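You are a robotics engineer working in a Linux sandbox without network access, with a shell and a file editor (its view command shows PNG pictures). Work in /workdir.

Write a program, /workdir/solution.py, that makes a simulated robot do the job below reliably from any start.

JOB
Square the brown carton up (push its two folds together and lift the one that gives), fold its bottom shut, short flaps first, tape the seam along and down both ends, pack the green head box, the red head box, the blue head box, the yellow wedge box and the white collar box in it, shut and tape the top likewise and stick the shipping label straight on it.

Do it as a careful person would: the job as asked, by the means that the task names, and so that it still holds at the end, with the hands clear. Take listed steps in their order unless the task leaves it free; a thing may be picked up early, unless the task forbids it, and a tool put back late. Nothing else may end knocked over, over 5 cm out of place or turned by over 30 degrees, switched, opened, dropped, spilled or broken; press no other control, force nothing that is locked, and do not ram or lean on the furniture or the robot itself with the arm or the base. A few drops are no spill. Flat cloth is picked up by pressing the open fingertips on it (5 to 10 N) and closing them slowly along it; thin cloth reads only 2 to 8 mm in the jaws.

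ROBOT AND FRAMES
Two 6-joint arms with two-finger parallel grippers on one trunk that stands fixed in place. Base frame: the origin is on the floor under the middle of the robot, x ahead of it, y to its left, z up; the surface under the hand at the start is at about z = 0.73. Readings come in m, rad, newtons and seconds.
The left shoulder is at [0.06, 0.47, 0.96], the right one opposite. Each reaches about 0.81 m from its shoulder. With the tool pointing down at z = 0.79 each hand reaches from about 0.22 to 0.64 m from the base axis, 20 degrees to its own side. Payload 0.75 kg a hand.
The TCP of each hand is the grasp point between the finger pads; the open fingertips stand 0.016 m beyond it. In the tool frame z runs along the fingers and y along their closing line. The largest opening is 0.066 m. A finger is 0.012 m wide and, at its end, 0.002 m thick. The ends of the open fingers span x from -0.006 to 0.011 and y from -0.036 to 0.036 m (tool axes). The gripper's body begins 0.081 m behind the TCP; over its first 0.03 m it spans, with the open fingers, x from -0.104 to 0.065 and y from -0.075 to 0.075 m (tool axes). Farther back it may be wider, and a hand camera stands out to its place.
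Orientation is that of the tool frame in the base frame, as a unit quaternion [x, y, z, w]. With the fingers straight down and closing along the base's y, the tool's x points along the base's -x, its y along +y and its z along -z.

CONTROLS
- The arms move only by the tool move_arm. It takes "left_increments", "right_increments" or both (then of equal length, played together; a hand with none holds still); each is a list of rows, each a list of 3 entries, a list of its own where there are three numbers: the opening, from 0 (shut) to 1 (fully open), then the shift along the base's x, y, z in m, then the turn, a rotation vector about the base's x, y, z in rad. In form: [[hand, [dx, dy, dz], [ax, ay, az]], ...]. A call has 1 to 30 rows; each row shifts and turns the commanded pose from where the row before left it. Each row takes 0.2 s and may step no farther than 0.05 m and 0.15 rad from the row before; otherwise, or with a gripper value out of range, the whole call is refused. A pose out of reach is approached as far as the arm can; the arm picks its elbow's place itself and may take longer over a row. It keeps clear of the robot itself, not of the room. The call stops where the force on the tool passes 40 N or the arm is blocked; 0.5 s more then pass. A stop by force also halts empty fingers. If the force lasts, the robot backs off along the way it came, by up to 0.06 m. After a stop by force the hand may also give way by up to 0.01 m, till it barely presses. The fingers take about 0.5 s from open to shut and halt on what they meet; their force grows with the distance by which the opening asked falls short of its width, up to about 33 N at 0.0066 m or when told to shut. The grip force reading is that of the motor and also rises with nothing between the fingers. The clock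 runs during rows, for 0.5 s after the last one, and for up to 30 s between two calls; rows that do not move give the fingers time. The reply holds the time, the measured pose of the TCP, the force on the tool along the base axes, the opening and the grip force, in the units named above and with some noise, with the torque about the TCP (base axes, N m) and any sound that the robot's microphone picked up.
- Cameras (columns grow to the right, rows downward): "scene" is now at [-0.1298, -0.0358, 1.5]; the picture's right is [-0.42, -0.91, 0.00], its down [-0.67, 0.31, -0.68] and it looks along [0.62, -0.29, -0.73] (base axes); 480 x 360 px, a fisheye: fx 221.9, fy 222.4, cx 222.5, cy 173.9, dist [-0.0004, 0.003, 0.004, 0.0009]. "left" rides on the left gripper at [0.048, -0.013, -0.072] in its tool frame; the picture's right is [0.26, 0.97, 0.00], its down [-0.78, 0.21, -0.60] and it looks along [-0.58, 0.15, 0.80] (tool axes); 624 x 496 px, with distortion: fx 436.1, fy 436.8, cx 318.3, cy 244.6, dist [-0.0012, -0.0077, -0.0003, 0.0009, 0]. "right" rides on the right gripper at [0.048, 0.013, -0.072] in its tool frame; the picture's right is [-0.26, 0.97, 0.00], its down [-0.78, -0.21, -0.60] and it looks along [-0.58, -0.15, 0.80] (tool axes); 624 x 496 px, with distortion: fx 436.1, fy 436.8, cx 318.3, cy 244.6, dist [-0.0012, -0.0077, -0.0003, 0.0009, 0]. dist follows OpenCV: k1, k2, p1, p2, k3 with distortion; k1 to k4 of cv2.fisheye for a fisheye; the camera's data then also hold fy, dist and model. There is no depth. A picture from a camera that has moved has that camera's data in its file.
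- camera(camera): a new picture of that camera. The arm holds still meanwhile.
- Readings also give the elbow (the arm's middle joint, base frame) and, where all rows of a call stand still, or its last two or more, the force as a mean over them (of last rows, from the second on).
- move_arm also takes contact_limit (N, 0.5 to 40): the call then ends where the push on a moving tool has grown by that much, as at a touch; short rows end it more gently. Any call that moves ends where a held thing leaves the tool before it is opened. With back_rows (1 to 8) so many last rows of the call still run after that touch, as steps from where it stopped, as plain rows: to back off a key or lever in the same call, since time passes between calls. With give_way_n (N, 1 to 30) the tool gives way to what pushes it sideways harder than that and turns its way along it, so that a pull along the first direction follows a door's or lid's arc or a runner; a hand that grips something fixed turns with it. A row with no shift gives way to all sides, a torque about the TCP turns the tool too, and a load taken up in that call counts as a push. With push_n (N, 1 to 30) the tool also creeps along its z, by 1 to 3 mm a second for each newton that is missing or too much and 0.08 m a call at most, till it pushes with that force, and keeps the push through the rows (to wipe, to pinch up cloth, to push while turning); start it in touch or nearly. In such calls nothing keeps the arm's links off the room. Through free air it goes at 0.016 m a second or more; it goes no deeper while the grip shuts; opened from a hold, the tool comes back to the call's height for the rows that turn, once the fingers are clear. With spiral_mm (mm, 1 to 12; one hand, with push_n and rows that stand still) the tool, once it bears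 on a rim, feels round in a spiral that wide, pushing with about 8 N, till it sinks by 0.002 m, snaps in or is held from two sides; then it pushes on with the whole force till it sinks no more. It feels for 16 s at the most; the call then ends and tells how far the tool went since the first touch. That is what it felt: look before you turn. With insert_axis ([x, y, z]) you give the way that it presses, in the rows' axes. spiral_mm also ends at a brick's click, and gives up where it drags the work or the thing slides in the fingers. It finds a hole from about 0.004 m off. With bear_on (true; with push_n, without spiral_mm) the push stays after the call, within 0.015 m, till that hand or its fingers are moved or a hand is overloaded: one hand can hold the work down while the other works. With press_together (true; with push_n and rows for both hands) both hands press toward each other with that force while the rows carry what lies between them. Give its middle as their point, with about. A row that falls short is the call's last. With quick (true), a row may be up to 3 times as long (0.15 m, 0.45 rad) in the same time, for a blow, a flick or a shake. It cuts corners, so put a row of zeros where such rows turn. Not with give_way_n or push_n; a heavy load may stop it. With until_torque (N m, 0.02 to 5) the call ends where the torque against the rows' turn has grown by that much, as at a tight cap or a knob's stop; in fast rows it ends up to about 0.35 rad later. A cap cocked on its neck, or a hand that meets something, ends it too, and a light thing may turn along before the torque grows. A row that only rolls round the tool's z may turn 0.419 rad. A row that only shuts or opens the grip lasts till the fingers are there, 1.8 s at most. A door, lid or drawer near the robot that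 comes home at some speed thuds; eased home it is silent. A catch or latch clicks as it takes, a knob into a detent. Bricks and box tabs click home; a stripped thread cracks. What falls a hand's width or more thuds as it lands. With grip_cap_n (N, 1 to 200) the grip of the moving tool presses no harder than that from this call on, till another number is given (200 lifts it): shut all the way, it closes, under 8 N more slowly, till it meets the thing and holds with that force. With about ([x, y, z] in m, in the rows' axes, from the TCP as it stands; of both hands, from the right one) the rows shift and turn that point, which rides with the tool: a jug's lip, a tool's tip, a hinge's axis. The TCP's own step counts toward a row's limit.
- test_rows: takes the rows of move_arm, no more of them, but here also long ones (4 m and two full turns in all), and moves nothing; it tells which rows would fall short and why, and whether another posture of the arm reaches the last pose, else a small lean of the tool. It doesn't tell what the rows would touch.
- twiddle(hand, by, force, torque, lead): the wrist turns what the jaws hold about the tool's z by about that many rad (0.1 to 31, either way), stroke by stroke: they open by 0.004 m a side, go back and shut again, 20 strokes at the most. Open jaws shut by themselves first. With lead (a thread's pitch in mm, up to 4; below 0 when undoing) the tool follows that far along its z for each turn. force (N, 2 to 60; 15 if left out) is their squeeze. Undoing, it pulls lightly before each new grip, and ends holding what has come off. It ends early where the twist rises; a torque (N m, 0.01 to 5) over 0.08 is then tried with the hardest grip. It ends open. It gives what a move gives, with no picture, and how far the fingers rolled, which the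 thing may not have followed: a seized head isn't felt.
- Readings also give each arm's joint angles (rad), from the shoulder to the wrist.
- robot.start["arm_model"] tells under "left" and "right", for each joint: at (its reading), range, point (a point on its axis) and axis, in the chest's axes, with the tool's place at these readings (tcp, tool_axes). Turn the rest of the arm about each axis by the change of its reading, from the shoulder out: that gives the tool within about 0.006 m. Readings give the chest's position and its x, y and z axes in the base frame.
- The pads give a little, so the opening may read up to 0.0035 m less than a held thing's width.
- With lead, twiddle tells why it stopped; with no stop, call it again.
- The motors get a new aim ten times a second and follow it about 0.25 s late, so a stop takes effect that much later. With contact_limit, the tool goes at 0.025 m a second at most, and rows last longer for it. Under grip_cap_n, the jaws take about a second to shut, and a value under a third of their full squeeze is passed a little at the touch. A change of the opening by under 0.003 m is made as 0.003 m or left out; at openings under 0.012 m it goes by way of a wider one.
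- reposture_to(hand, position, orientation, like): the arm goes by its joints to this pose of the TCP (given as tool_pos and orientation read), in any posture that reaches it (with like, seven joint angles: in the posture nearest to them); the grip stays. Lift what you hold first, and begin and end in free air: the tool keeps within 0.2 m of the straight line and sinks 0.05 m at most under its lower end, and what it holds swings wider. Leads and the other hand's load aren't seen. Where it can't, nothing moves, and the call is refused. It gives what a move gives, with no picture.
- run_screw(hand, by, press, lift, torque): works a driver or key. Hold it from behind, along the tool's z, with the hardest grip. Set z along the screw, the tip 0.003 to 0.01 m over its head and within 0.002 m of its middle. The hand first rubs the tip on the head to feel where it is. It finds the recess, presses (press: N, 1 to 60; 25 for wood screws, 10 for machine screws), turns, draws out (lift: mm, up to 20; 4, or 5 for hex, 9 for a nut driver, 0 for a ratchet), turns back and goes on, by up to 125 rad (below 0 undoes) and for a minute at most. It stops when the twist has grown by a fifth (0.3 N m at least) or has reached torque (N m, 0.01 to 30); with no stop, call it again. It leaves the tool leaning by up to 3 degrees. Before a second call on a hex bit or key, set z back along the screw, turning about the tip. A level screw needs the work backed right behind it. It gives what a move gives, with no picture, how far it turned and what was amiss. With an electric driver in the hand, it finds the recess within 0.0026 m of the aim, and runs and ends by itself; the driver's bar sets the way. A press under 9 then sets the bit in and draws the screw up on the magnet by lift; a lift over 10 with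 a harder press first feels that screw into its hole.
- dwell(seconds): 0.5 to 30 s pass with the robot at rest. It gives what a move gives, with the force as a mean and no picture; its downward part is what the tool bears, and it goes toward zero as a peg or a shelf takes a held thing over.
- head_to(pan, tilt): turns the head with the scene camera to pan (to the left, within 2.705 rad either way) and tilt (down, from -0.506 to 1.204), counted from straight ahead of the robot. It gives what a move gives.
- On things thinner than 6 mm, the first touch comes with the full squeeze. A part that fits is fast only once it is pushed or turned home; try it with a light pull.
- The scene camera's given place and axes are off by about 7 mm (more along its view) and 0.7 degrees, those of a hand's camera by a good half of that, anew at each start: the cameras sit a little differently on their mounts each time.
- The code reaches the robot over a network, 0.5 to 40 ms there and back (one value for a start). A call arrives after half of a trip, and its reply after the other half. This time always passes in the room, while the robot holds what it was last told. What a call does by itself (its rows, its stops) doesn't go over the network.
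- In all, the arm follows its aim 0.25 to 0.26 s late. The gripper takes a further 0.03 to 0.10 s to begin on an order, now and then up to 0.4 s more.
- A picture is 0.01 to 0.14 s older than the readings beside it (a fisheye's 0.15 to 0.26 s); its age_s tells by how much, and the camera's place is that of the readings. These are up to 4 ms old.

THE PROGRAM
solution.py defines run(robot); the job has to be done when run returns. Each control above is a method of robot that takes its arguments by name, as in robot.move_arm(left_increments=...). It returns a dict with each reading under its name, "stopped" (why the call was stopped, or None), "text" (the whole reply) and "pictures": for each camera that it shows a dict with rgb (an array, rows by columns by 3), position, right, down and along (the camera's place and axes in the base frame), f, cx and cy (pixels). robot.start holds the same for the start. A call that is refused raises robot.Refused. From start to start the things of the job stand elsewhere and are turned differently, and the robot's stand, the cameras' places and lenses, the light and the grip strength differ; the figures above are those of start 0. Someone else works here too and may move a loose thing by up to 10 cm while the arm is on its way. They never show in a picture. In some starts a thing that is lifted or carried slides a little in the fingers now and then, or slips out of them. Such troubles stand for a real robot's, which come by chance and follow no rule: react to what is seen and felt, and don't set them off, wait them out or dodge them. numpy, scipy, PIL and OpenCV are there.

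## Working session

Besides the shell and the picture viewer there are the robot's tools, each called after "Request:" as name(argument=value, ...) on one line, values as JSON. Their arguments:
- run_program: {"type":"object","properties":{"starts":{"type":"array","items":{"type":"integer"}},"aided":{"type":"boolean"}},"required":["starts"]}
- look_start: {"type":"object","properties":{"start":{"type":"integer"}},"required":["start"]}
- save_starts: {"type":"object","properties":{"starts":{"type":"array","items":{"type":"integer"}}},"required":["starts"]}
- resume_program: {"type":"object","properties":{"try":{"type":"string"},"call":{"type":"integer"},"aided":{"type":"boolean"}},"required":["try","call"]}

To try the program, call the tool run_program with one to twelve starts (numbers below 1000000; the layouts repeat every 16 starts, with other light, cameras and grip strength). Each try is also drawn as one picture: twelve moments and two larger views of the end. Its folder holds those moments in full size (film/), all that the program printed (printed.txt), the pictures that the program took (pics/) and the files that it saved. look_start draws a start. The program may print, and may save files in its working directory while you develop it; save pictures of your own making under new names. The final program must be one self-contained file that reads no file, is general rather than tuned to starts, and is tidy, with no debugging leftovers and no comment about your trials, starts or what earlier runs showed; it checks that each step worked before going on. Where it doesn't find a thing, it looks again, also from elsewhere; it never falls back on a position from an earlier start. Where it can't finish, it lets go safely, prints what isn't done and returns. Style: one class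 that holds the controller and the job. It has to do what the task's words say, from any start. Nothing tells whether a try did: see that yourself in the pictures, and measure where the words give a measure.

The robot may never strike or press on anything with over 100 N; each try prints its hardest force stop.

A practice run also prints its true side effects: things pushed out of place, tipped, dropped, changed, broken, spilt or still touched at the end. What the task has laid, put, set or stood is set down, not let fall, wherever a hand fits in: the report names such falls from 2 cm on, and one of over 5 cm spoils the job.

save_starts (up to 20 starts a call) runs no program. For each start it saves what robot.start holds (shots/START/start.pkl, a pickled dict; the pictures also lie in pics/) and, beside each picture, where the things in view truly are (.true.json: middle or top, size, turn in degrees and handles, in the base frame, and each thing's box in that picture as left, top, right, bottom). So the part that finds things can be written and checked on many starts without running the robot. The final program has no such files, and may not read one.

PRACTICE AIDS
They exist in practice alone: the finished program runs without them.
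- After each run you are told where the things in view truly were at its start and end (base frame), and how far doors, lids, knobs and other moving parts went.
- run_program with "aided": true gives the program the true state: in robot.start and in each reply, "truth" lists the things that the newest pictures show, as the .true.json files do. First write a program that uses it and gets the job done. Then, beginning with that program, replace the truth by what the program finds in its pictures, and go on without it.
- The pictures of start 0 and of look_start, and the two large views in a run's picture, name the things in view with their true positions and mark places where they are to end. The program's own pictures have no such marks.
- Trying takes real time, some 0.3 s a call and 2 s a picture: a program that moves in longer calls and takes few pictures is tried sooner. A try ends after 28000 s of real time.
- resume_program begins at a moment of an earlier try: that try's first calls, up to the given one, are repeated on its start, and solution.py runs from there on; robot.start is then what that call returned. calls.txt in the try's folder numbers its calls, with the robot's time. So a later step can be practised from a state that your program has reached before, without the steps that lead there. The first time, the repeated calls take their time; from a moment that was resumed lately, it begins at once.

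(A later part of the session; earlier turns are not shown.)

```bash
cd /workdir; cat src/30_vis.py src/40_ctrl.py
```

```text
# Vision. A view is a picture with its camera's data; a layer is a colour's name with the parts that have it.

def project(view, camera, points):
    c, d = apply(inverse(camera), points), view['dist']
    if view['model'] == 'fisheye':
        r = np.hypot(c[:, 0], c[:, 1]) + 1e-12
        t = np.arctan2(r, c[:, 2])
        xy = c[:, :2] * (t * (1 + d[0] * t ** 2 + d[1] * t ** 4 + d[2] * t ** 6 + d[3] * t ** 8) / r)[:, None]
    else:
        u, v = (c[:, :2] / np.maximum(c[:, 2:], 1e-3)).T
        r2 = np.minimum(u * u + v * v, 2.)
        k = 1 + d[0] * r2 + d[1] * r2 ** 2 + d[4] * r2 ** 3
        bend = np.clip([2 * d[2] * u * v + d[3] * (r2 + 2 * u * u), d[2] * (r2 + 2 * v * v) + 2 * d[3] * u * v], -.1, .1)
        xy = np.column_stack([u * k, v * k]) + bend.T
    return xy * view['focal'] + view['middle']


def sample(image, pixels):
    return map_coordinates(image, [pixels[..., 1], pixels[..., 0]], order=1)


def disc(radius):
    return cv2.getStructuringElement(cv2.MORPH_ELLIPSE, (2 * radius + 1,) * 2)


def chroma(view):
    """Logarithms of red over blue, of green over both, and of the brightness."""
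    r, g, b = np.log(cv2.GaussianBlur(view['rgb'], (0, 0), .8) + 4).transpose(2, 0, 1)
    return np.array([r - b, g - (r + b) / 2, np.maximum(np.maximum(r, g), b)])


def table_grid(step, height):
    x, y = np.mgrid[.15:.72:step, -.8:.45:step]
    return np.dstack([x, y, np.full(x.shape, height)])


def mat_colour(views):
    """The chroma of the mat, which is the bluest large patch on the table."""
    found = []
    for view in views:
        pixels = project(view, view['pose'], table_grid(.005, TABLE)[10:-20, 25:-25].reshape(-1, 3))
        found.append(np.column_stack([sample(channel, pixels) for channel in chroma(view)]))
    found = np.vstack(found)
    found = found[found[:, 2] > np.percentile(found[found[:, 2] > 0, 2], 75) - .8]
    mat = np.percentile(found, 15, axis=0)
    for _ in range(5):
        mat = np.median(found[np.abs(found[:, 0] - mat[0]) < .08], axis=0)
    return mat


def colour_maps(view, mat):
    """For each colour, how surely each pixel has it."""
    warm, green, bright = chroma(view) - mat[:, None, None].astype(np.float32)
    yellowish = green - np.maximum(.16, .28 * warm - .15)
    reddish = -green - .1 * warm - .03
    neutral = ((warm - .15) / .15, (.55 - warm) / .15, (.15 - np.abs(green)) / .1)
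    tests = {'brown': ((warm - .58) / .3, -reddish / .1, -yellowish / .1),
             'tape': ((warm - 1.1) / .2, -reddish / .1, -yellowish / .1),
             'yellow': ((warm - .8) / .4, yellowish / .1),
             'red': ((warm - .65) / .4, reddish / .15),
             'green': ((green - .25) / .25, (.65 - warm) / .2),
             'blue': ((-.2 - warm) / .2,),
             'plain': ((warm - .1) / .15, *neutral[1:]),
             'white': (*neutral, (bright + .45) / .3),
             'paper': (*neutral, (bright - .2) / .3),
             'grey': ((warm - .1) / .15, *neutral[1:], (np.abs(bright + .1) - .3) / .2),
             'dark': ((warm + .1) / .1, (1. - warm) / .2, (.2 - np.abs(green)) / .1, (-.65 - bright) / .2)}
    maps = {name: np.clip(.5 + np.minimum.reduce(terms), 0, 1) for name, terms in tests.items()}
    for name in (*BOXES, 'paper'):  # closes the gaps that the lettering leaves
        maps[name] = cv2.morphologyEx(maps[name], cv2.MORPH_CLOSE, disc(4))
    return maps


def contours(view, camera, parts, step):
    """Each part's outline as a polygon whose points lie at a share of the way between two numbered corners."""
    found, first = [], 0
    for part in parts:
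        local = apply(inverse(camera), part)
        if local[:, 2].min() > .02:
            ring = cv2.convexHull((local[:, :2] / local[:, 2:]).astype(np.float32), returnPoints=False).ravel()
            after = np.roll(ring, -1)
            counts = np.maximum(1, np.linalg.norm(part[ring] - part[after], axis=1) / step).astype(int)
            a, b, n = np.repeat(ring, counts), np.repeat(after, counts), np.repeat(counts, counts)
            share = (np.arange(len(n)) - np.repeat(np.cumsum(counts) - counts, counts)) / n
            polygon = project(view, camera, part[a] + share[:, None] * (part[b] - part[a]))
            found.append((polygon, a + first, b + first, share + .5 / n))
        first += len(part)
    return found


def paint(view, outlines):
    mask = np.zeros(view['rgb'].shape[:2], np.uint8)
    for polygon, *_ in outlines:
        cv2.fillConvexPoly(mask, np.round(np.clip(polygon, -9000, 9000) * 16).astype(np.int32), 1, shift=4)
    return mask


def cover(view, layers):
    """How many pixels of the layers have their colour, how many can be seen, and how many of it lie just outside."""
    inside = seen = outside = 0.
    for colour, parts in layers:
        mask = paint(view, contours(view, view['pose'], parts, .06))
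        x, y, w, h = cv2.boundingRect(mask)
        window = np.s_[max(y - 8, 0):y + h + 8, max(x - 8, 0):x + w + 8]
        mask, clear = mask[window], 1 - view['blind'][window]
        found = view['colours'][colour][window] * clear
        inside += (found * mask).sum()
        seen += (clear * mask).sum()
        outside += (found * (cv2.dilate(mask, disc(6)) - mask)).sum()
    return inside, seen, outside


def match(view, layers):
    """The layers' agreement with the view, from 0 to 1."""
    inside, seen, outside = cover(view, layers)
    return inside / (seen + outside + 30)


def search(views, model, start, spans, rounds=4):
    """Scans one parameter after the other for the layers that cover most of their colour and least else."""
    def score(x):
        return sum(2.3 * inside - seen for inside, seen, _ in (cover(view, model(x)) for view in views))

    x = np.array(start, float)
    for scale in .55 ** np.arange(rounds):
        for step in np.diag(spans)[np.nonzero(spans)]:
            x = max((x + step * scale * k / 3 for k in (0, 1, -1, 2, -2, 3, -3)), key=score)
    return x


def find_edges(view, camera, layers, reach):
    """Where the layers' outlines are seen: two corners, the share between them, the pixel and the normal."""
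    found, first = [(np.zeros(0, int), np.zeros(0, int), np.zeros(0), np.zeros((0, 2)), np.zeros((0, 2)))], 0
    along = np.arange(-reach - 4., reach + 5.)
    for colour, parts in layers:
        outlines = contours(view, camera, parts, .006)
        first, base = first + sum(map(len, parts)), first
        if not outlines:
            continue
        mask = paint(view, outlines).astype(np.float32)
        pixel, a, b, share = (np.concatenate(column) for column in zip(*outlines))
        run = np.vstack([np.roll(polygon, -1, 0) - polygon for polygon, *_ in outlines])
        pixel, normal = pixel + run / 2, run[:, ::-1] * [1, -1] / (np.linalg.norm(run, axis=1)[:, None] + 1e-9)
        keep = np.nonzero((sample(mask, pixel - 3 * normal) > .9) & (sample(mask, pixel + 3 * normal) < .1))[0]
        line = pixel[keep, None] + normal[keep, None] * along[:, None]
        level, clear = sample(view['colours'][colour], line), sample(1 - view['blind'], line) > .9
        windows = [np.lib.stride_tricks.sliding_window_view(v, 9, axis=1) for v in (level, clear)]
        drop = windows[0] @ np.array([1, 1, 1, 1, 0, -1, -1, -1, -1]) / 4 * windows[1].all(2)
        best = (drop * (1 - .3 * np.abs(along[4:-4]) / reach)).argmax(1)
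        sure = drop[np.arange(len(keep)), best] > .45
        keep, best = keep[sure], best[sure]
        line = pixel[keep, None] + normal[keep, None] * (along[best + 4, None] + np.arange(-3, 4))[..., None]
        rgb = np.dstack([sample(view['rgb'][..., c], line) for c in range(3)])
        contrast = rgb[:, :1] - rgb[:, -1:]
        filled = np.clip(((rgb - rgb[:, -1:]) * contrast).sum(2) / ((contrast ** 2).sum(2) + 1), 0, 1).sum(1)
        found.append((a[keep] + base, b[keep] + base, share[keep],
                      line[:, 3] + normal[keep] * (filled - 3.5)[:, None], normal[keep]))
    return [np.concatenate(column) for column in zip(*found)]


def fit(views, model, start, spread, reaches=(12, 7, 4, 3), cameras=None):
    """Fits the outlines of model(x) to the edges in the views; cameras(x) gives their poses if these are sought too.

    Returns the parameters, their uncertainty and the number of edge points that agree in each view.
    """
    def poses(x):
        return cameras(x) if cameras else [view['pose'] for view in views]

    def misses(x):
        corners = np.vstack([part for _, parts in model(x) for part in parts])
        return [((project(view, camera, corners[a] + share[:, None] * (corners[b] - corners[a])) - pixel) * normal).sum(1)
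                for view, camera, (a, b, share, pixel, normal) in zip(views, poses(x), edges)]

    x, spread = np.array(start, float), np.array(spread, float)
    for reach in reaches:
        edges = [find_edges(view, camera, model(x), reach) for view, camera in zip(views, poses(x))]
        miss = np.concatenate(misses(x))
        slope = np.column_stack([(np.concatenate(misses(x + step * 1e-3)) - miss) * 1e3 for step in np.diag(spread)])
        scale, step = max(reach / 3, 1.), np.zeros(len(x))
        for _ in range(6):
            weight = 1 / (1 + ((miss + slope @ step) / scale) ** 2) ** 2 / (2 * scale) ** 2
            certainty = slope.T @ (slope * weight[:, None]) + np.eye(len(x))
            step = -np.linalg.solve(certainty, slope.T @ (weight * miss) + (x - start) / spread)
        x += step * spread
    return x, np.sqrt(np.diag(np.linalg.inv(certainty))) * spread, [int((np.abs(m) < 1.5).sum()) for m in misses(x)]


def blobs(view, colour, height, inner, outer, count):
    """Places on the table where a disc is most of that colour and a ring round it least."""
    grid = table_grid(.004, height)
    pixels = project(view, view['pose'], grid.reshape(-1, 3))
    top = sample(view['colours'][colour] * (1 - view['blind']), pixels).reshape(grid.shape[:2])
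    radius = np.hypot(*np.mgrid[-outer - .016:outer + .018:.004, -outer - .016:outer + .018:.004])
    core, ring = radius < inner, np.abs(radius - outer - .008) < .008
    score = cv2.filter2D(top, -1, core / core.sum() - ring / ring.sum())
    for _ in range(count):
        best = np.unravel_index(score.argmax(), score.shape)
        if score[best] < .2:
            return
        yield grid[best][:2]
        score[np.linalg.norm(grid - grid[best], axis=2) < outer] = 0


def camera_pose(view, offsets, mount):
    frame = view['read']
    if 'joints' in view:
        frame = forward(view['camera'], view['joints'] + offsets) @ frame
    return nudged(frame, mount)


def require(condition, failure):
    if not condition:
        raise RuntimeError(failure)


PLINTH = slab((.27, 1.3, .1), (.04, 0, .78))
FURNITURE = [region((-1, -.6, 0), (.168, .6, .83)), region((-1, -.2, 0), (-.03, .2, 1.7)),
             bounds(pose((.63, -.42, TABLE), ry(17)), [slab((.2, .58, .28), (.1, 0, .14))])]  # the last holds the leaflet
GUN_HEAD = slab((.07, .07, .058), (.213, -.015, GUN_HEIGHT))
# By what a thing is first told: a colour, its height, the radii of a disc within it and of one round it, the
# disc's middle in the thing's axes, and the headings to try.
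SIGNS = {'carton': ('brown', .008, .11, .22, (-.075, 0), range(45, 136, 9)),
         'gun': ('red', .055, .03, .042, ROLL[:2], range(-180, 180, 10)),
         'label': ('paper', FEEDER[2], .03, .07, (0, 0), range(-80, 81, 10)),
         **{name: (name, .016, .02, .06, (0, 0), range(0, 180, 12)) for name in BOXES}}
TITLES = {'carton': 'carton', 'gun': 'tape gun', 'label': 'label', **{name: name + ' box' for name in BOXES}}

# Where the work is done.
HEAD = {'pan': -.4, 'tilt': 1.}
PARKED = {'left': pose((.3, .55, 1.05), aim(0)), 'right': pose((.22, -.7, 1.05), aim(-50))}
SURVEY = {'right': ((.37, -.2), [(-30, 15, 60), (60, 45, -150), (90, 45, 120), (-60, 45, -150), (-180, 30, 90)]),
          'left': ((.38, .03), [(-180, 15, -60), (-120, 45, -120), (30, 45, 150), (-30, 30, -90), (-90, 45, 150)])}
LOOKOUTS = [('left', (.45, .25)), ('left', (.45, 0)), ('right', (.5, -.25)), ('right', (.5, -.55))]
WORK_AREA = [region((.1, -.46, 0), (.43, .115, 1)), region((.1, -.46, 0), (.475, .04, 1))]
SQUARING, FOLDING = np.array([[.335, -.145, 92], [.33, -.075, 98]])
BOTTOM_TAPING, TOP_TAPING = np.array([[.29, -.245, 100], [.305, -.235, 101]])
OPEN_CARTON = bounds(flat(FOLDING), [slab((LENGTH, .28, .16), UP * .08)])
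GUN_GRIP, GUN_SWING = pose((.054, 0, -.003), aim(0, 10)), 28
GUN_HELD = inverse(pose((.049, 0, -.005), aim(0, 37.5)))  # swung in the fingers till it rests on the hand's camera
GUN_BALLS = np.array([[x, 0, 0, .016] for x in (-.055, -.03, 0, .03, .06)]
                     + [[*(ROLL + rz(a) @ (.03, 0, z)), .027] for a in range(0, 360, 60) for z in (-.008, .008)]
                     + [[.2, -.02, z, .022] for z in (-.015, .015)] + [[*ROLLER[:2], z, .014] for z in (-.018, 0, .018)])
GUN_REST = np.array([.33, -.65, 0])
PACKING_TILT = 20
GRIP_HEIGHTS = {'green': .022, 'red': .022, 'blue': .031, 'yellow': .022, 'white': .022}
DRAG_POINTS = {'left': (.09, .06, .011), 'right': (-.12, 0, .015)}
PUSHES = ((2, 10), (2, 20), (3, 28), (6, 28), (10, 26), (15, 22), (22, 19), (32, 15), (45, 12), (50, 10), (65, 8), (85, 7))


class CartonPacker:
    """Controls both arms and does the job."""

    def __init__(self, robot):
        self.robot, self.reply = robot, robot.start
        self.offsets = {hand: np.zeros(6) for hand in HANDS}
        self.mounts = {camera: np.zeros(6) for camera in (*HANDS, 'scene')}
        self.mats = {}
        self.grip = dict.fromkeys(HANDS, 1.)
        self.load = {hand: np.zeros((0, 4)) for hand in HANDS}  # balls round what is held, in tool axes
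        self.weight = {hand: (TIP, 0.) for hand in HANDS}
        self.contact = dict.fromkeys(HANDS, TIP)
        self.push = {hand: np.zeros(3) for hand in HANDS}
        self.trim = {hand: np.zeros(6) for hand in HANDS}
        self.drift = {hand: np.zeros(6) for hand in HANDS}  # the way each joint turned last, from -1 to 1
        self.sent = {hand: self.reading(hand) for hand in HANDS}
        self.goal = {hand: self.tool(hand) for hand in HANDS}
        self.unsure = set(HANDS)  # hands whose commanded pose is not exactly known
        self.sounds = ''
        self.in_hand = GUN_HELD  # the gun in the right tool's axes
        self.places = {}  # of the things that lie on the table
        self.headroom = .09  # kept above the table on the way
        self.lying, self.corner, self.upper, self.lower = True, 2., np.zeros(4), np.zeros(4)  # of the carton

    # Readings.

    def reading(self, hand):
        return pose(self.reply[hand + '_tool_pos'], Rotation.from_quat(self.reply[hand + '_orientation']).as_matrix())

    def joints(self, hand):
        return np.delete(np.array(self.reply[hand + '_joint angles']), 2)

    def width(self, hand):
        return self.reply[hand + '_width']

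    def torques(self, hand, q):
        """What the joints bear from the push and from the weight that is held."""
        tool, points, axes = chain(hand, q)
        middle, weight = self.weight[hand]
        loads = ((self.contact[hand], self.push[hand]), (middle, UP * weight))
        return sum((np.cross(apply(tool, point) - points, force) * axes).sum(1) for point, force in loads)

    def error(self, hand, q):
        """How far each joint truly is from its reading."""
        return self.offsets[hand] + LINK_GIVE * (gravity(hand, q) - self.torques(hand, q))

    def tool(self, hand):
        q = self.joints(hand)
        return forward(hand, q + self.error(hand, q)) @ inverse(forward(hand, q)) @ self.reading(hand)

    def order(self, hand, q):
        """The joint angles to ask for so that the joints truly come to q."""
        weight = gravity(hand, q)
        friction = (STICTION + LOADED_STICTION * np.abs(weight)) * self.drift[hand]
        return q - self.error(hand, q) + SERVO_GIVE * self.torques(hand, q) - DROOP * weight + friction

    def note_turn(self, hand, turn):
        self.drift[hand] = np.clip(self.drift[hand] + turn / .004, -1, 1)

    def posture(self, hand, frame, near=None):
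        near = self.joints(hand) if near is None else near
        q = solve(hand, frame, near)
        return near if q is None else q

    def miss(self, hand):
        return difference(self.tool(hand), self.goal[hand])

    def balls(self, hand):
        return np.vstack([hand_balls(max(self.width(hand), self.grip[hand] * JAW)), self.load[hand]])

    # Motion.

    def play(self, rows, **options):
        """Sends one call of rows per hand; returns why it ended early, if it did."""
        before = {hand: self.reading(hand) for hand in rows}
        self.reply = self.robot.move_arm(**{hand + '_increments': r for hand, r in rows.items()}, **options)
        self.sounds += self.reply.get('heard', '') + ' '
        why = self.reply['stopped'] or next((key for key in self.reply if 'out of reach' in key), None)
        if why or 'push_n' in options:
            self.unsure |= set(rows)
        for hand in rows if why else ():
            if "row's line" in why:
                whole = np.sum([np.r_[shift, turn] for _, shift, turn in rows[hand]], axis=0)
                share = whole[:3] @ (self.reading(hand) - before[hand])[:3, 3] / (whole[:3] @ whole[:3])
                self.sent[hand] = moved(self.sent[hand], whole * (share - 1))
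            else:
                self.sent[hand] = self.reading(hand)
            self.push[hand], self.trim[hand], self.goal[hand] = np.zeros(3), np.zeros(6), self.tool(hand)
        return why

    def row(self, hand, target):
        step = difference(self.sent[hand], target)
        step[:3] *= min(1, .0499 / (np.linalg.norm(step[:3]) + 1e-9))
        step[3:] *= min(1, .149 / (np.linalg.norm(step[3:]) + 1e-9))
        self.sent[hand] = moved(self.sent[hand], step)
        return [self.grip[hand], step[:3].tolist(), step[3:].tolist()]

    def move(self, paths, speed=.15, turn=.5, push=None, wait=0, **options):
        """Moves hands together along straight lines through a pose or as many poses each.

        push gives the force with which each hand is to bear on its contact, at the end or at each pose.
        """
        paths = {hand: [self.goal[hand], *np.reshape(path, (-1, 4, 4))] for hand, path in paths.items()}
        count = len(next(iter(paths.values()))) - 1
        forces = {hand: np.vstack([self.push[hand], np.broadcast_to((push or {}).get(hand, 0.), (count, 3))])
                  for hand in paths}
        costs = np.full(count, 1e-6)
        for hand, path in paths.items():
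            steps = np.array([difference(a, b) for a, b in zip(path, path[1:])])
            costs = np.max([costs, np.linalg.norm(steps[:, :3], axis=1) / (.2 * speed),
                            np.linalg.norm(steps[:, 3:], axis=1) / (.2 * turn),
                            np.linalg.norm(np.diff(forces[hand], axis=0), axis=1) / 3], axis=0)
        total = np.r_[0, np.cumsum(costs)]
        shares = np.interp(np.linspace(0, total[-1], math.ceil(total[-1]) + 1)[1:], total, np.arange(count + 1))
        shares = np.r_[shares, [count] * wait]
        for first in range(0, len(shares), 30):
            rows = {hand: [] for hand in paths}
            for hand, path in paths.items():
                q = self.posture(hand, self.goal[hand])
                for share in shares[first:first + 30]:
                    k = min(int(share), count - 1)
                    goal = self.goal[hand] = blend(path[k], path[k + 1], share - k)
                    self.push[hand] = forces[hand][k] + (share - k) * (forces[hand][k + 1] - forces[hand][k])
                    q, before = self.posture(hand, goal, q), q
                    self.note_turn(hand, q - before)
                    target = forward(hand, self.order(hand, q)) @ inverse(forward(hand, q)) @ goal
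                    rows[hand].append(self.row(hand, moved(target, self.trim[hand])))
            why = self.play(rows, **options)
            if why:
                return why
        return None

    def glide(self, paths, **options):
        """A move that has to run to its end."""
        why = self.move(paths, **options)
        require(not why, f'a move was cut short ({why})')

    def settle(self, *hands, within=.002, tries=3):
        """Makes up for what the joints' friction leaves of a move."""
        for _ in range(tries):
            off = [hand for hand in hands if np.linalg.norm(self.miss(hand)[:3]) > within]
            if not off:
                return
            for hand in off:
                self.note_turn(hand, self.posture(hand, self.goal[hand]) - self.posture(hand, self.tool(hand)))
                self.trim[hand] = self.trim[hand] + .75 * self.miss(hand)
            self.glide({hand: self.goal[hand] for hand in off}, push=dict(self.push))

    def touch(self, hand, expected, way=-UP, doubt=.007, force=4):
        """Moves slowly on till the hand meets something near a pose; returns by how much it went beyond that pose."""
        for _ in range(3):
            met = self.move({hand: shifted(expected, way * (doubt + .012))}, speed=.02, contact_limit=force)
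            beyond = way @ (self.tool(hand) - expected)[:3, 3]
            if not met or beyond > -doubt:
                break
        return np.clip(beyond, -doubt, doubt)

    def jaws(self, hand, opening, rows=4, **options):
        self.grip[hand] = min(opening / JAW, 1.)
        return self.move({hand: self.goal[hand]}, push=dict(self.push), wait=rows, **options)

    def gap_function(self, hand, obstacles):
        """The distance of that arm, by its joint angles, from the obstacles and the other arm."""
        other, balls = OTHER[hand], self.balls(hand)
        others, sizes = arm_balls(other, self.joints(other) + self.offsets[other], self.balls(other))

        def gap(q):
            points, radii = arm_balls(hand, q, balls)
            between = np.linalg.norm(points[:, None] - others, axis=2) - radii[:, None] - sizes
            return min((distances(points, obstacles) - radii).min(), between.min() - .01)
        return gap

    def ease(self, hand, poses, obstacles=(), opening=0., bend=1):
        """How well a hand can pass through poses; below 0 it is short of reach or of room."""
        q, worst = solve(hand, poses[0], bend=bend), 1.
        for frame in poses:
            q = None if q is None else solve(hand, frame, q)
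            if q is None:
                return -1.
            worst = min(worst, margin(q) - .08, q[4] * bend - .25)
            if obstacles and worst > 0:
                points, radii = arm_balls(hand, q, hand_balls(opening))
                worst = min(worst, 30 * (distances(points, obstacles) - radii).min())
        return worst

    def go(self, hand, goal, room=.025, speed=.22, bend=1):
        """Takes a hand to a pose by its joints, round everything that is known."""
        end = solve(hand, goal, bend=bend)
        require(margin(end) > 0, f'the {hand} hand cannot reach {goal[:3, 3].round(2)}')
        self.push[hand], self.trim[hand] = np.zeros(3), np.zeros(6)
        begin = self.posture(hand, self.sent[hand])
        if hand in self.unsure:
            self.reposture(hand, begin)
        obstacles = [*self.obstacles(), region((-1, -2, 0), (2, 2, TABLE + self.headroom))]
        way = plan(2 * begin - self.order(hand, begin), end, self.gap_function(hand, obstacles), room)
        require(way, f'there is no free way for the {hand} hand')
        self.note_turn(hand, way[-1] - way[-2])
        way = [begin] + [self.order(hand, q) for q in way[1:]]
        rows = []
        for a, b in zip(way, way[1:]):
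            if a[4] * b[4] < 0:  # a straight wrist is crossed by its pitch alone
                straight, side = a + (b - a) * a[4] / (a[4] - b[4]), np.eye(6)[4] * np.sign(a[4]) * .15
                self.send(hand, rows + self.joint_rows(hand, a, straight + side, speed))
                rows, a = [], straight - side
                self.reposture(hand, a)
            rows += self.joint_rows(hand, a, b, speed)
        self.goal[hand] = goal
        self.send(hand, rows)

    def reposture(self, hand, q):
        frame = self.sent[hand] = forward(hand, q)
        self.unsure.discard(hand)
        self.reply = self.robot.reposture_to(hand=hand, position=frame[:3, 3].tolist(), like=np.insert(q, 2, 0).tolist(),
                                             orientation=Rotation.from_matrix(frame[:3, :3]).as_quat().tolist())

    def joint_rows(self, hand, a, b, speed):
        frames = [forward(hand, q) for q in np.linspace(a, b, 21)]
        steps = np.array([difference(p, q) for p, q in zip(frames, frames[1:])]) * 20
        count = max(np.abs(b - a).max() / .2, np.linalg.norm(steps[:, :3], axis=1).max() / (.2 * speed),
                    np.linalg.norm(steps[:, 3:], axis=1).max() / .13)
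        return [self.row(hand, forward(hand, q)) for q in np.linspace(a, b, int(count) + 2)[1:]]

    def send(self, hand, rows):
        for first in range(0, len(rows), 30):
            why = self.play({hand: rows[first:first + 30]})
            require(not why, f'the {hand} hand was stopped on its way ({why})')
```

```bash
cd /workdir; cat src/50_see.py src/60_boxes.py
```

```text
    # Seeing.

    def look(self, camera):
        picture = self.robot.camera(camera=camera)['pictures'][camera]
        zoom = 2 if camera == 'scene' else 1
        view = {'camera': camera, 'model': picture['model'], 'dist': picture['dist'],
                'rgb': cv2.resize(picture['rgb'].astype(np.float32), None, fx=zoom, fy=zoom),
                'focal': np.array([picture['f'], picture['fy']]) * zoom,
                'middle': (np.array([picture['cx'], picture['cy']]) + .5) * zoom - .5,
                'read': pose(picture['position'], np.column_stack([picture[k] for k in ('right', 'down', 'along')]))}
        if camera != 'scene':
            q = self.joints(camera)
            view['read'] = inverse(forward(camera, q)) @ view['read']
            view['joints'] = q + self.error(camera, q) - self.offsets[camera]
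        view['pose'] = camera_pose(view, self.offsets.get(camera), self.mounts[camera])
        if camera in self.mats:
            self.classify(view)
        return view

    def classify(self, view):
        """Adds the colours to a view, and the pixels in which the robot itself may be in the way."""
        camera = view['camera']
        view['colours'] = colour_maps(view, self.mats[camera])
        blind = np.zeros(view['rgb'].shape[:2], np.uint8)
        for hand in HANDS:
            points, radii = arm_balls(hand, self.joints(hand) + self.offsets[hand], hand_balls(self.width(hand)))
            depths = (points - view['pose'][:3, 3]) @ view['pose'][:3, 2]
            for pixel, depth, radius in zip(project(view, view['pose'], points), depths, radii):
                if hand != camera and depth > .05 and np.abs(pixel).max() < 3000:
                    cv2.circle(blind, pixel.astype(int).tolist(), int(view['focal'][0] * (radius + .015) / depth), 1, -1)
        dark, plain = (np.uint8(view['colours'][name] > .5) for name in ('dark', 'plain'))
        if camera == 'scene':
            blind |= cv2.dilate(paint(view, contours(view, view['pose'], [PLINTH], .1)), disc(6))
            blind &= cv2.dilate(cv2.morphologyEx(dark | plain, cv2.MORPH_OPEN, disc(2)), disc(3))
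        else:
            blind = cv2.dilate(cv2.morphologyEx(dark, cv2.MORPH_OPEN, disc(6)), disc(2))
        view['blind'] = blind.astype(np.float32)

    def carton_pose(self, place, corner):
        """The carton's middle; its x runs along the long walls to the left."""
        if self.lying:
            return lying_pose(place, corner)
        return flat(place, TABLE + HEIGHT / 2 + (FLAP if self.lower[0] < 45 else .002))

    def rim(self):
        return shifted(self.carton_pose(self.places['carton'], self.corner), UP * HEIGHT / 2)

    def layers(self, name, place):
        """How a thing looks that lies at a place."""
        if name == 'carton':
            parts = carton_parts(self.corner, self.upper, self.lower)
            return [('brown', placed(self.carton_pose(place, self.corner), parts))]
        if name == 'gun':
            return gun_layers(flat(place, TABLE + GUN_HEIGHT))
        return feeder_layers(place) if name == 'label' else box_layers(name, place)

    def outline(self, name, place):
        frame = flat(place)
        parts = [part for _, parts in self.layers(name, place) for part in placed(inverse(frame), parts)]
        return bounds(frame, parts + [GUN_HEAD] * (name == 'gun'))

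    def obstacles(self, *ignored):
        return FURNITURE + [self.outline(name, place) for name, place in self.places.items() if name not in ignored]

    def spot(self, view, name):
        """Seeks a thing all over the table in one view; returns its place or None."""
        colour, height, inner, outer, middle, headings = SIGNS[name]

        def model(place):
            return self.layers(name, place)

        found = []
        for blob in blobs(view, colour, TABLE + height, inner, outer, 5):
            trials = [np.r_[blob - rz(h)[:2, :2] @ middle, h] for h in headings]
            place = search([view], model, max(trials, key=lambda p: match(view, model(p))), (inner / 2, inner / 2, 15), 3)
            place = fit([view], model, place, (.01, .01, 10))[0]
            found.append((match(view, model(place)), place))
        score, place = max(found, key=lambda item: item[0], default=(0, None))
        return place if score > .5 else None

    def refind(self, view, name):
        """Corrects a thing's place by one view; tells whether the thing was seen."""
        def model(place):
            return self.layers(name, place)

        place = search([view], model, self.places[name], (.012, .012, 9), 3)
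        place = fit([view], model, place, (.01, .01, 10))[0]
        score = match(view, model(place))
        if score < .9 and (other := self.spot(view, name)) is not None and match(view, model(other)) > score + .03:
            place, score = other, match(view, model(other))
        if score > .55:
            self.places[name] = place
        return score > .55

    def seek(self, name):
        """Looks for a thing with the head, then with each hand, till it is found."""
        for hand, point in [(None, None), ('scene', None), *LOOKOUTS]:
            if hand == 'scene':
                self.park()
            elif hand:
                self.grip[hand] = 1.
                self.go(hand, eye_at(hand, [*point, TABLE], .4, aim(0)))
            view = self.look(hand or 'scene')
            if name in self.places:
                if self.refind(view, name):
                    return
            elif (place := self.spot(view, name)) is not None:
                self.places[name] = place
                return
        raise RuntimeError(f'the {TITLES[name]} is not to be seen')

    def see_carton(self, doubt=.015, corner=2., flaps=(0, 0, 0, 0), cameras=('scene',)):
        """Measures the carton's place, corner and upper flaps, given how far each may be from what is expected."""
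        def model(x):
            return [('brown', placed(self.carton_pose(x[:3], x[3]), carton_parts(x[3], x[4:], self.lower)))]

        views = [self.look(camera) for camera in cameras]
        spread = np.r_[doubt, doubt, doubt * 400, corner, flaps]
        x = search(views, model, np.r_[self.places['carton'], self.corner, self.upper], spread, 3)
        x = fit(views, model, x, spread + 1e-3)[0]
        self.places['carton'], self.corner, self.upper = x[:3], x[3], x[4:]
        return match(views[0], model(x))

    def calibrate(self, views):
        """Fits the joints' offsets, the cameras' mounts and the things' places to the views, all at once."""
        names = [name for name in ('carton', *BOXES) if name in self.places]
        cameras = [*HANDS, 'scene']
        mount = [.004] * 3 + [.007] * 3
        spread = np.r_[np.tile(np.radians([1, 1, 1, 3, 2, 3]), 2), mount, mount, [.007] * 3 + [.012] * 3,
                       np.tile([.0008] * 3 + [.003] * 3, len(views)), np.tile([.03, .03, 15], len(names))]
        start = np.r_[np.zeros(30 + 6 * len(views)), np.concatenate([self.places[name] for name in names])]

        def places(x):
            return dict(zip(names, x[-3 * len(names):].reshape(-1, 3)))

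        def model(x):
            return [layer for name, place in places(x).items() for layer in self.layers(name, place)]

        def poses(x):
            rows = x[:30 + 6 * len(views)].reshape(-1, 6)
            return [nudged(camera_pose(view, rows[cameras.index(view['camera'])], rows[2 + cameras.index(view['camera'])]),
                           own * (view['camera'] != 'scene')) for view, own in zip(views, rows[5:])]

        x, _, counts = fit(views, model, start, spread, (70, 50, 30, 18, 10, 6, 4, 3), poses)
        self.offsets = dict(zip(HANDS, x[:12].reshape(2, 6)))
        self.mounts = dict(zip(cameras, x[12:30].reshape(3, 6)))
        self.places.update(places(x))
        for view, camera in zip(views, poses(x)):
            view['pose'] = camera
        for hand in HANDS:
            self.goal[hand] = self.tool(hand)
        return counts

    # Finding everything.

    def park(self, *hands):
        for hand in hands or HANDS:
            if np.linalg.norm(difference(self.goal[hand], PARKED[hand])) > .02:
                self.go(hand, PARKED[hand])

    def survey(self):
        """Finds the things, and learns from them how the arms and the cameras truly stand."""
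        self.park()
        self.reply = self.robot.head_to(**HEAD)
        taken = [(self.look('scene'), self.reply)]
        for hand, (middle, directions) in SURVEY.items():
            for direction in directions:
                self.go(hand, eye_at(hand, [*middle, TABLE], .36, aim(*direction)))
                taken.append((self.look(hand), self.reply))
            self.park(hand)
        views, latest = [view for view, _ in taken], self.reply
        for camera in (*HANDS, 'scene'):
            self.mats[camera] = mat_colour([view for view in views if view['camera'] == camera])
        for view, self.reply in taken:
            self.classify(view)
        self.reply = latest
        for name in ('carton', *BOXES):
            place = next((place for view in views if (place := self.spot(view, name)) is not None), None)
            if place is not None:
                self.places[name] = place
        require('carton' in self.places, 'the carton is not to be seen')
        require(np.median(self.calibrate(views)) > 60, 'the cameras do not agree on where the things are')
        self.headroom = .04
        view = self.look('scene')
        for name in TITLES:
            if name in self.places and self.refind(view, name):
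                continue
            self.places[name] = self.spot(view, name)
            if self.places[name] is None:
                del self.places[name]
                self.seek(name)

    # The small boxes. A grip is the tool's pose in the axes of a box, from the middle of its underside.

    @staticmethod
    def approach(hand, place, grip, lean=0):
        """The poses from which a hand looks at a box, comes down on it and grips it."""
        grasp = flat(place) @ pose(UP * (.015 + .0003 * abs(lean)), rx(lean)) @ pose(-UP * .015) @ grip
        return [eye_at(hand, apply(flat(place), UP * .015), .2, grasp[:3, :3]), shifted(grasp, UP * .045), grasp]

    def grips(self, name, place, obstacles, shapes, least=0.):
        """The ways to take a box by its long sides, the best first; a shape is a tilt, a lean, a shift and a height."""
        found = []
        for hand, toward, (tilt, lean, shift, height) in product(HANDS, (0, 180), shapes):
            grip = turned(rz(toward)) @ pose((shift, 0, height), aim(0, tilt))
            ease = self.ease(hand, self.approach(hand, place, grip, lean), obstacles, BOXES[name][1] + .022)
            if ease > least:
                flaws = abs(tilt - PACKING_TILT) / 500 + abs(lean) / 70 + abs(shift) * 4 + .15 * (hand == 'right')
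                found.append((flaws - min(ease, .2), hand, grip, lean))
        return [way[1:] for way in sorted(found, key=lambda way: way[0])]

    def packing_grips(self, name, place, least=0.):
        shapes = [(PACKING_TILT, 0, 0, GRIP_HEIGHTS[name])]
        return self.grips(name, place, [*self.obstacles(name, 'carton'), OPEN_CARTON], shapes, least)

    def pick(self, name, choose):
        """Takes a box up from the table by the first of the ways that choose(place) gives; returns it or None."""
        length, width, height = BOXES[name]
        for _ in range(6):
            expected = self.places[name]
            way = next(iter(choose(expected)), None)
            if way is None:
                return None
            hand, grip, lean = way[:3]
            self.park(OTHER[hand])
            self.grip[hand] = 1.
            self.go(hand, self.approach(hand, expected, grip, lean)[0])
            if not self.refind(self.look(hand), name):
                self.seek(name)
                continue
            place = self.places[name]
            place[2] = expected[2] + wrap(place[2] - expected[2], 180)
            if np.linalg.norm(place[:2] - expected[:2]) > .015 or abs(place[2] - expected[2]) > 12:
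                continue
            _, above, grasp = self.approach(hand, place, grip, lean)
            self.grip[hand] = min((width + .024) / JAW, 1.)
            self.glide({hand: above})
            self.settle(hand, tries=2)
            if not self.move({hand: grasp}, speed=.08):
                self.settle(hand, tries=3)
                self.jaws(hand, 0)
                if abs(self.width(hand) - width) < .006:
                    self.weight[hand] = (apply(inverse(grip), UP * height / 2), BOX_WEIGHTS[name])
                    self.load[hand] = np.array([[*apply(inverse(grip), (x, 0, height / 2)), .025]
                                                for x in (.015 - length / 2, 0, length / 2 - .015)])
                    self.glide({hand: shifted(grasp, UP * .055)}, speed=.1)
                    return way
                self.jaws(hand, width + .024)
            self.glide({hand: above})
        raise RuntimeError(f'the {TITLES[name]} could not be picked up')

    def let_go(self, hand, opening):
        self.weight[hand], self.load[hand] = (TIP, 0.), np.zeros((0, 4))
        self.jaws(hand, opening)

    def in_the_way(self, name):
        length, width, _ = BOXES[name]
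        edge = [(x * length, y * width, 0) for x in (-.5, 0, .5) for y in (-.5, .5)]
        return distances(apply(flat(self.places[name]), edge), WORK_AREA).min() < 0

    def ways_aside(self, name, place):
        """Ways to take a box, each with the nearest free place from which it can be packed."""
        length, width, _ = BOXES[name]
        others = self.obstacles(name)
        spares = np.mgrid[.23:.6:.025, -.44:.46:.025, -180:180:30].reshape(3, -1).T
        along = np.column_stack([np.cos(np.radians(spares[:, 2])), np.sin(np.radians(spares[:, 2])), 0 * spares[:, 2]])
        spines = [spares * [1, 1, 0] + UP * (TABLE + .005) + along * (length - width) * k for k in (-.5, 0, .5)]
        spares = spares[np.all([(distances(points, others) > .055) & (distances(points, WORK_AREA) > .035)
                                for points in spines], axis=0)]
        spares = spares[np.argsort(np.hypot(*(spares - place)[:, :2].T) + np.abs(wrap(spares[:, 2] - place[2])) / 3000)]
        shapes = product((20, 0, 30, 40, 50, -15, -30), (0, -10, 10, -20, 20), (0, -.018), [.026])
        for hand, grip, lean in self.grips(name, place, self.obstacles(name, 'carton'), shapes)[:20]:
            for spare in spares[np.linalg.norm(spares[:, :2] - SHOULDER[hand][:2], axis=1) < .7]:
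                if (self.ease(hand, self.approach(hand, spare, grip), others, width + .022) > .1
                        and self.packing_grips(name, spare, .1)):
                    yield hand, grip, lean, spare
                    break

    def set_aside(self, name):
        """Moves a box to a better place; tells whether there was a way to."""
        way = self.pick(name, lambda place: self.ways_aside(name, place))
        if way is None:
            return False
        hand, grip, _, spare = way
        del self.places[name]
        down = flat(spare) @ grip
        self.go(hand, shifted(down, UP * .055), room=.012)
        self.glide({hand: shifted(down, UP * .012)}, speed=.1)
        self.settle(hand, within=.004, tries=1)
        self.glide({hand: shifted(down, -UP * .002)}, speed=.04)
        self.let_go(hand, BOXES[name][1] + .024)
        self.places[name] = spare
        self.glide({hand: shifted(down, UP * .06)})
        return True

    def clear_work_area(self):
        for _ in range(3):
            for name in sorted(BOXES, key=lambda name: -self.places[name][1]):
                if self.in_the_way(name) or not self.packing_grips(name, self.places[name], .02):
                    self.set_aside(name)
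            self.park()
            view = self.look('scene')
            for name in BOXES:
                self.refind(view, name)
            if not any(map(self.in_the_way, BOXES)):
                return
        raise RuntimeError('the work area could not be cleared')
```

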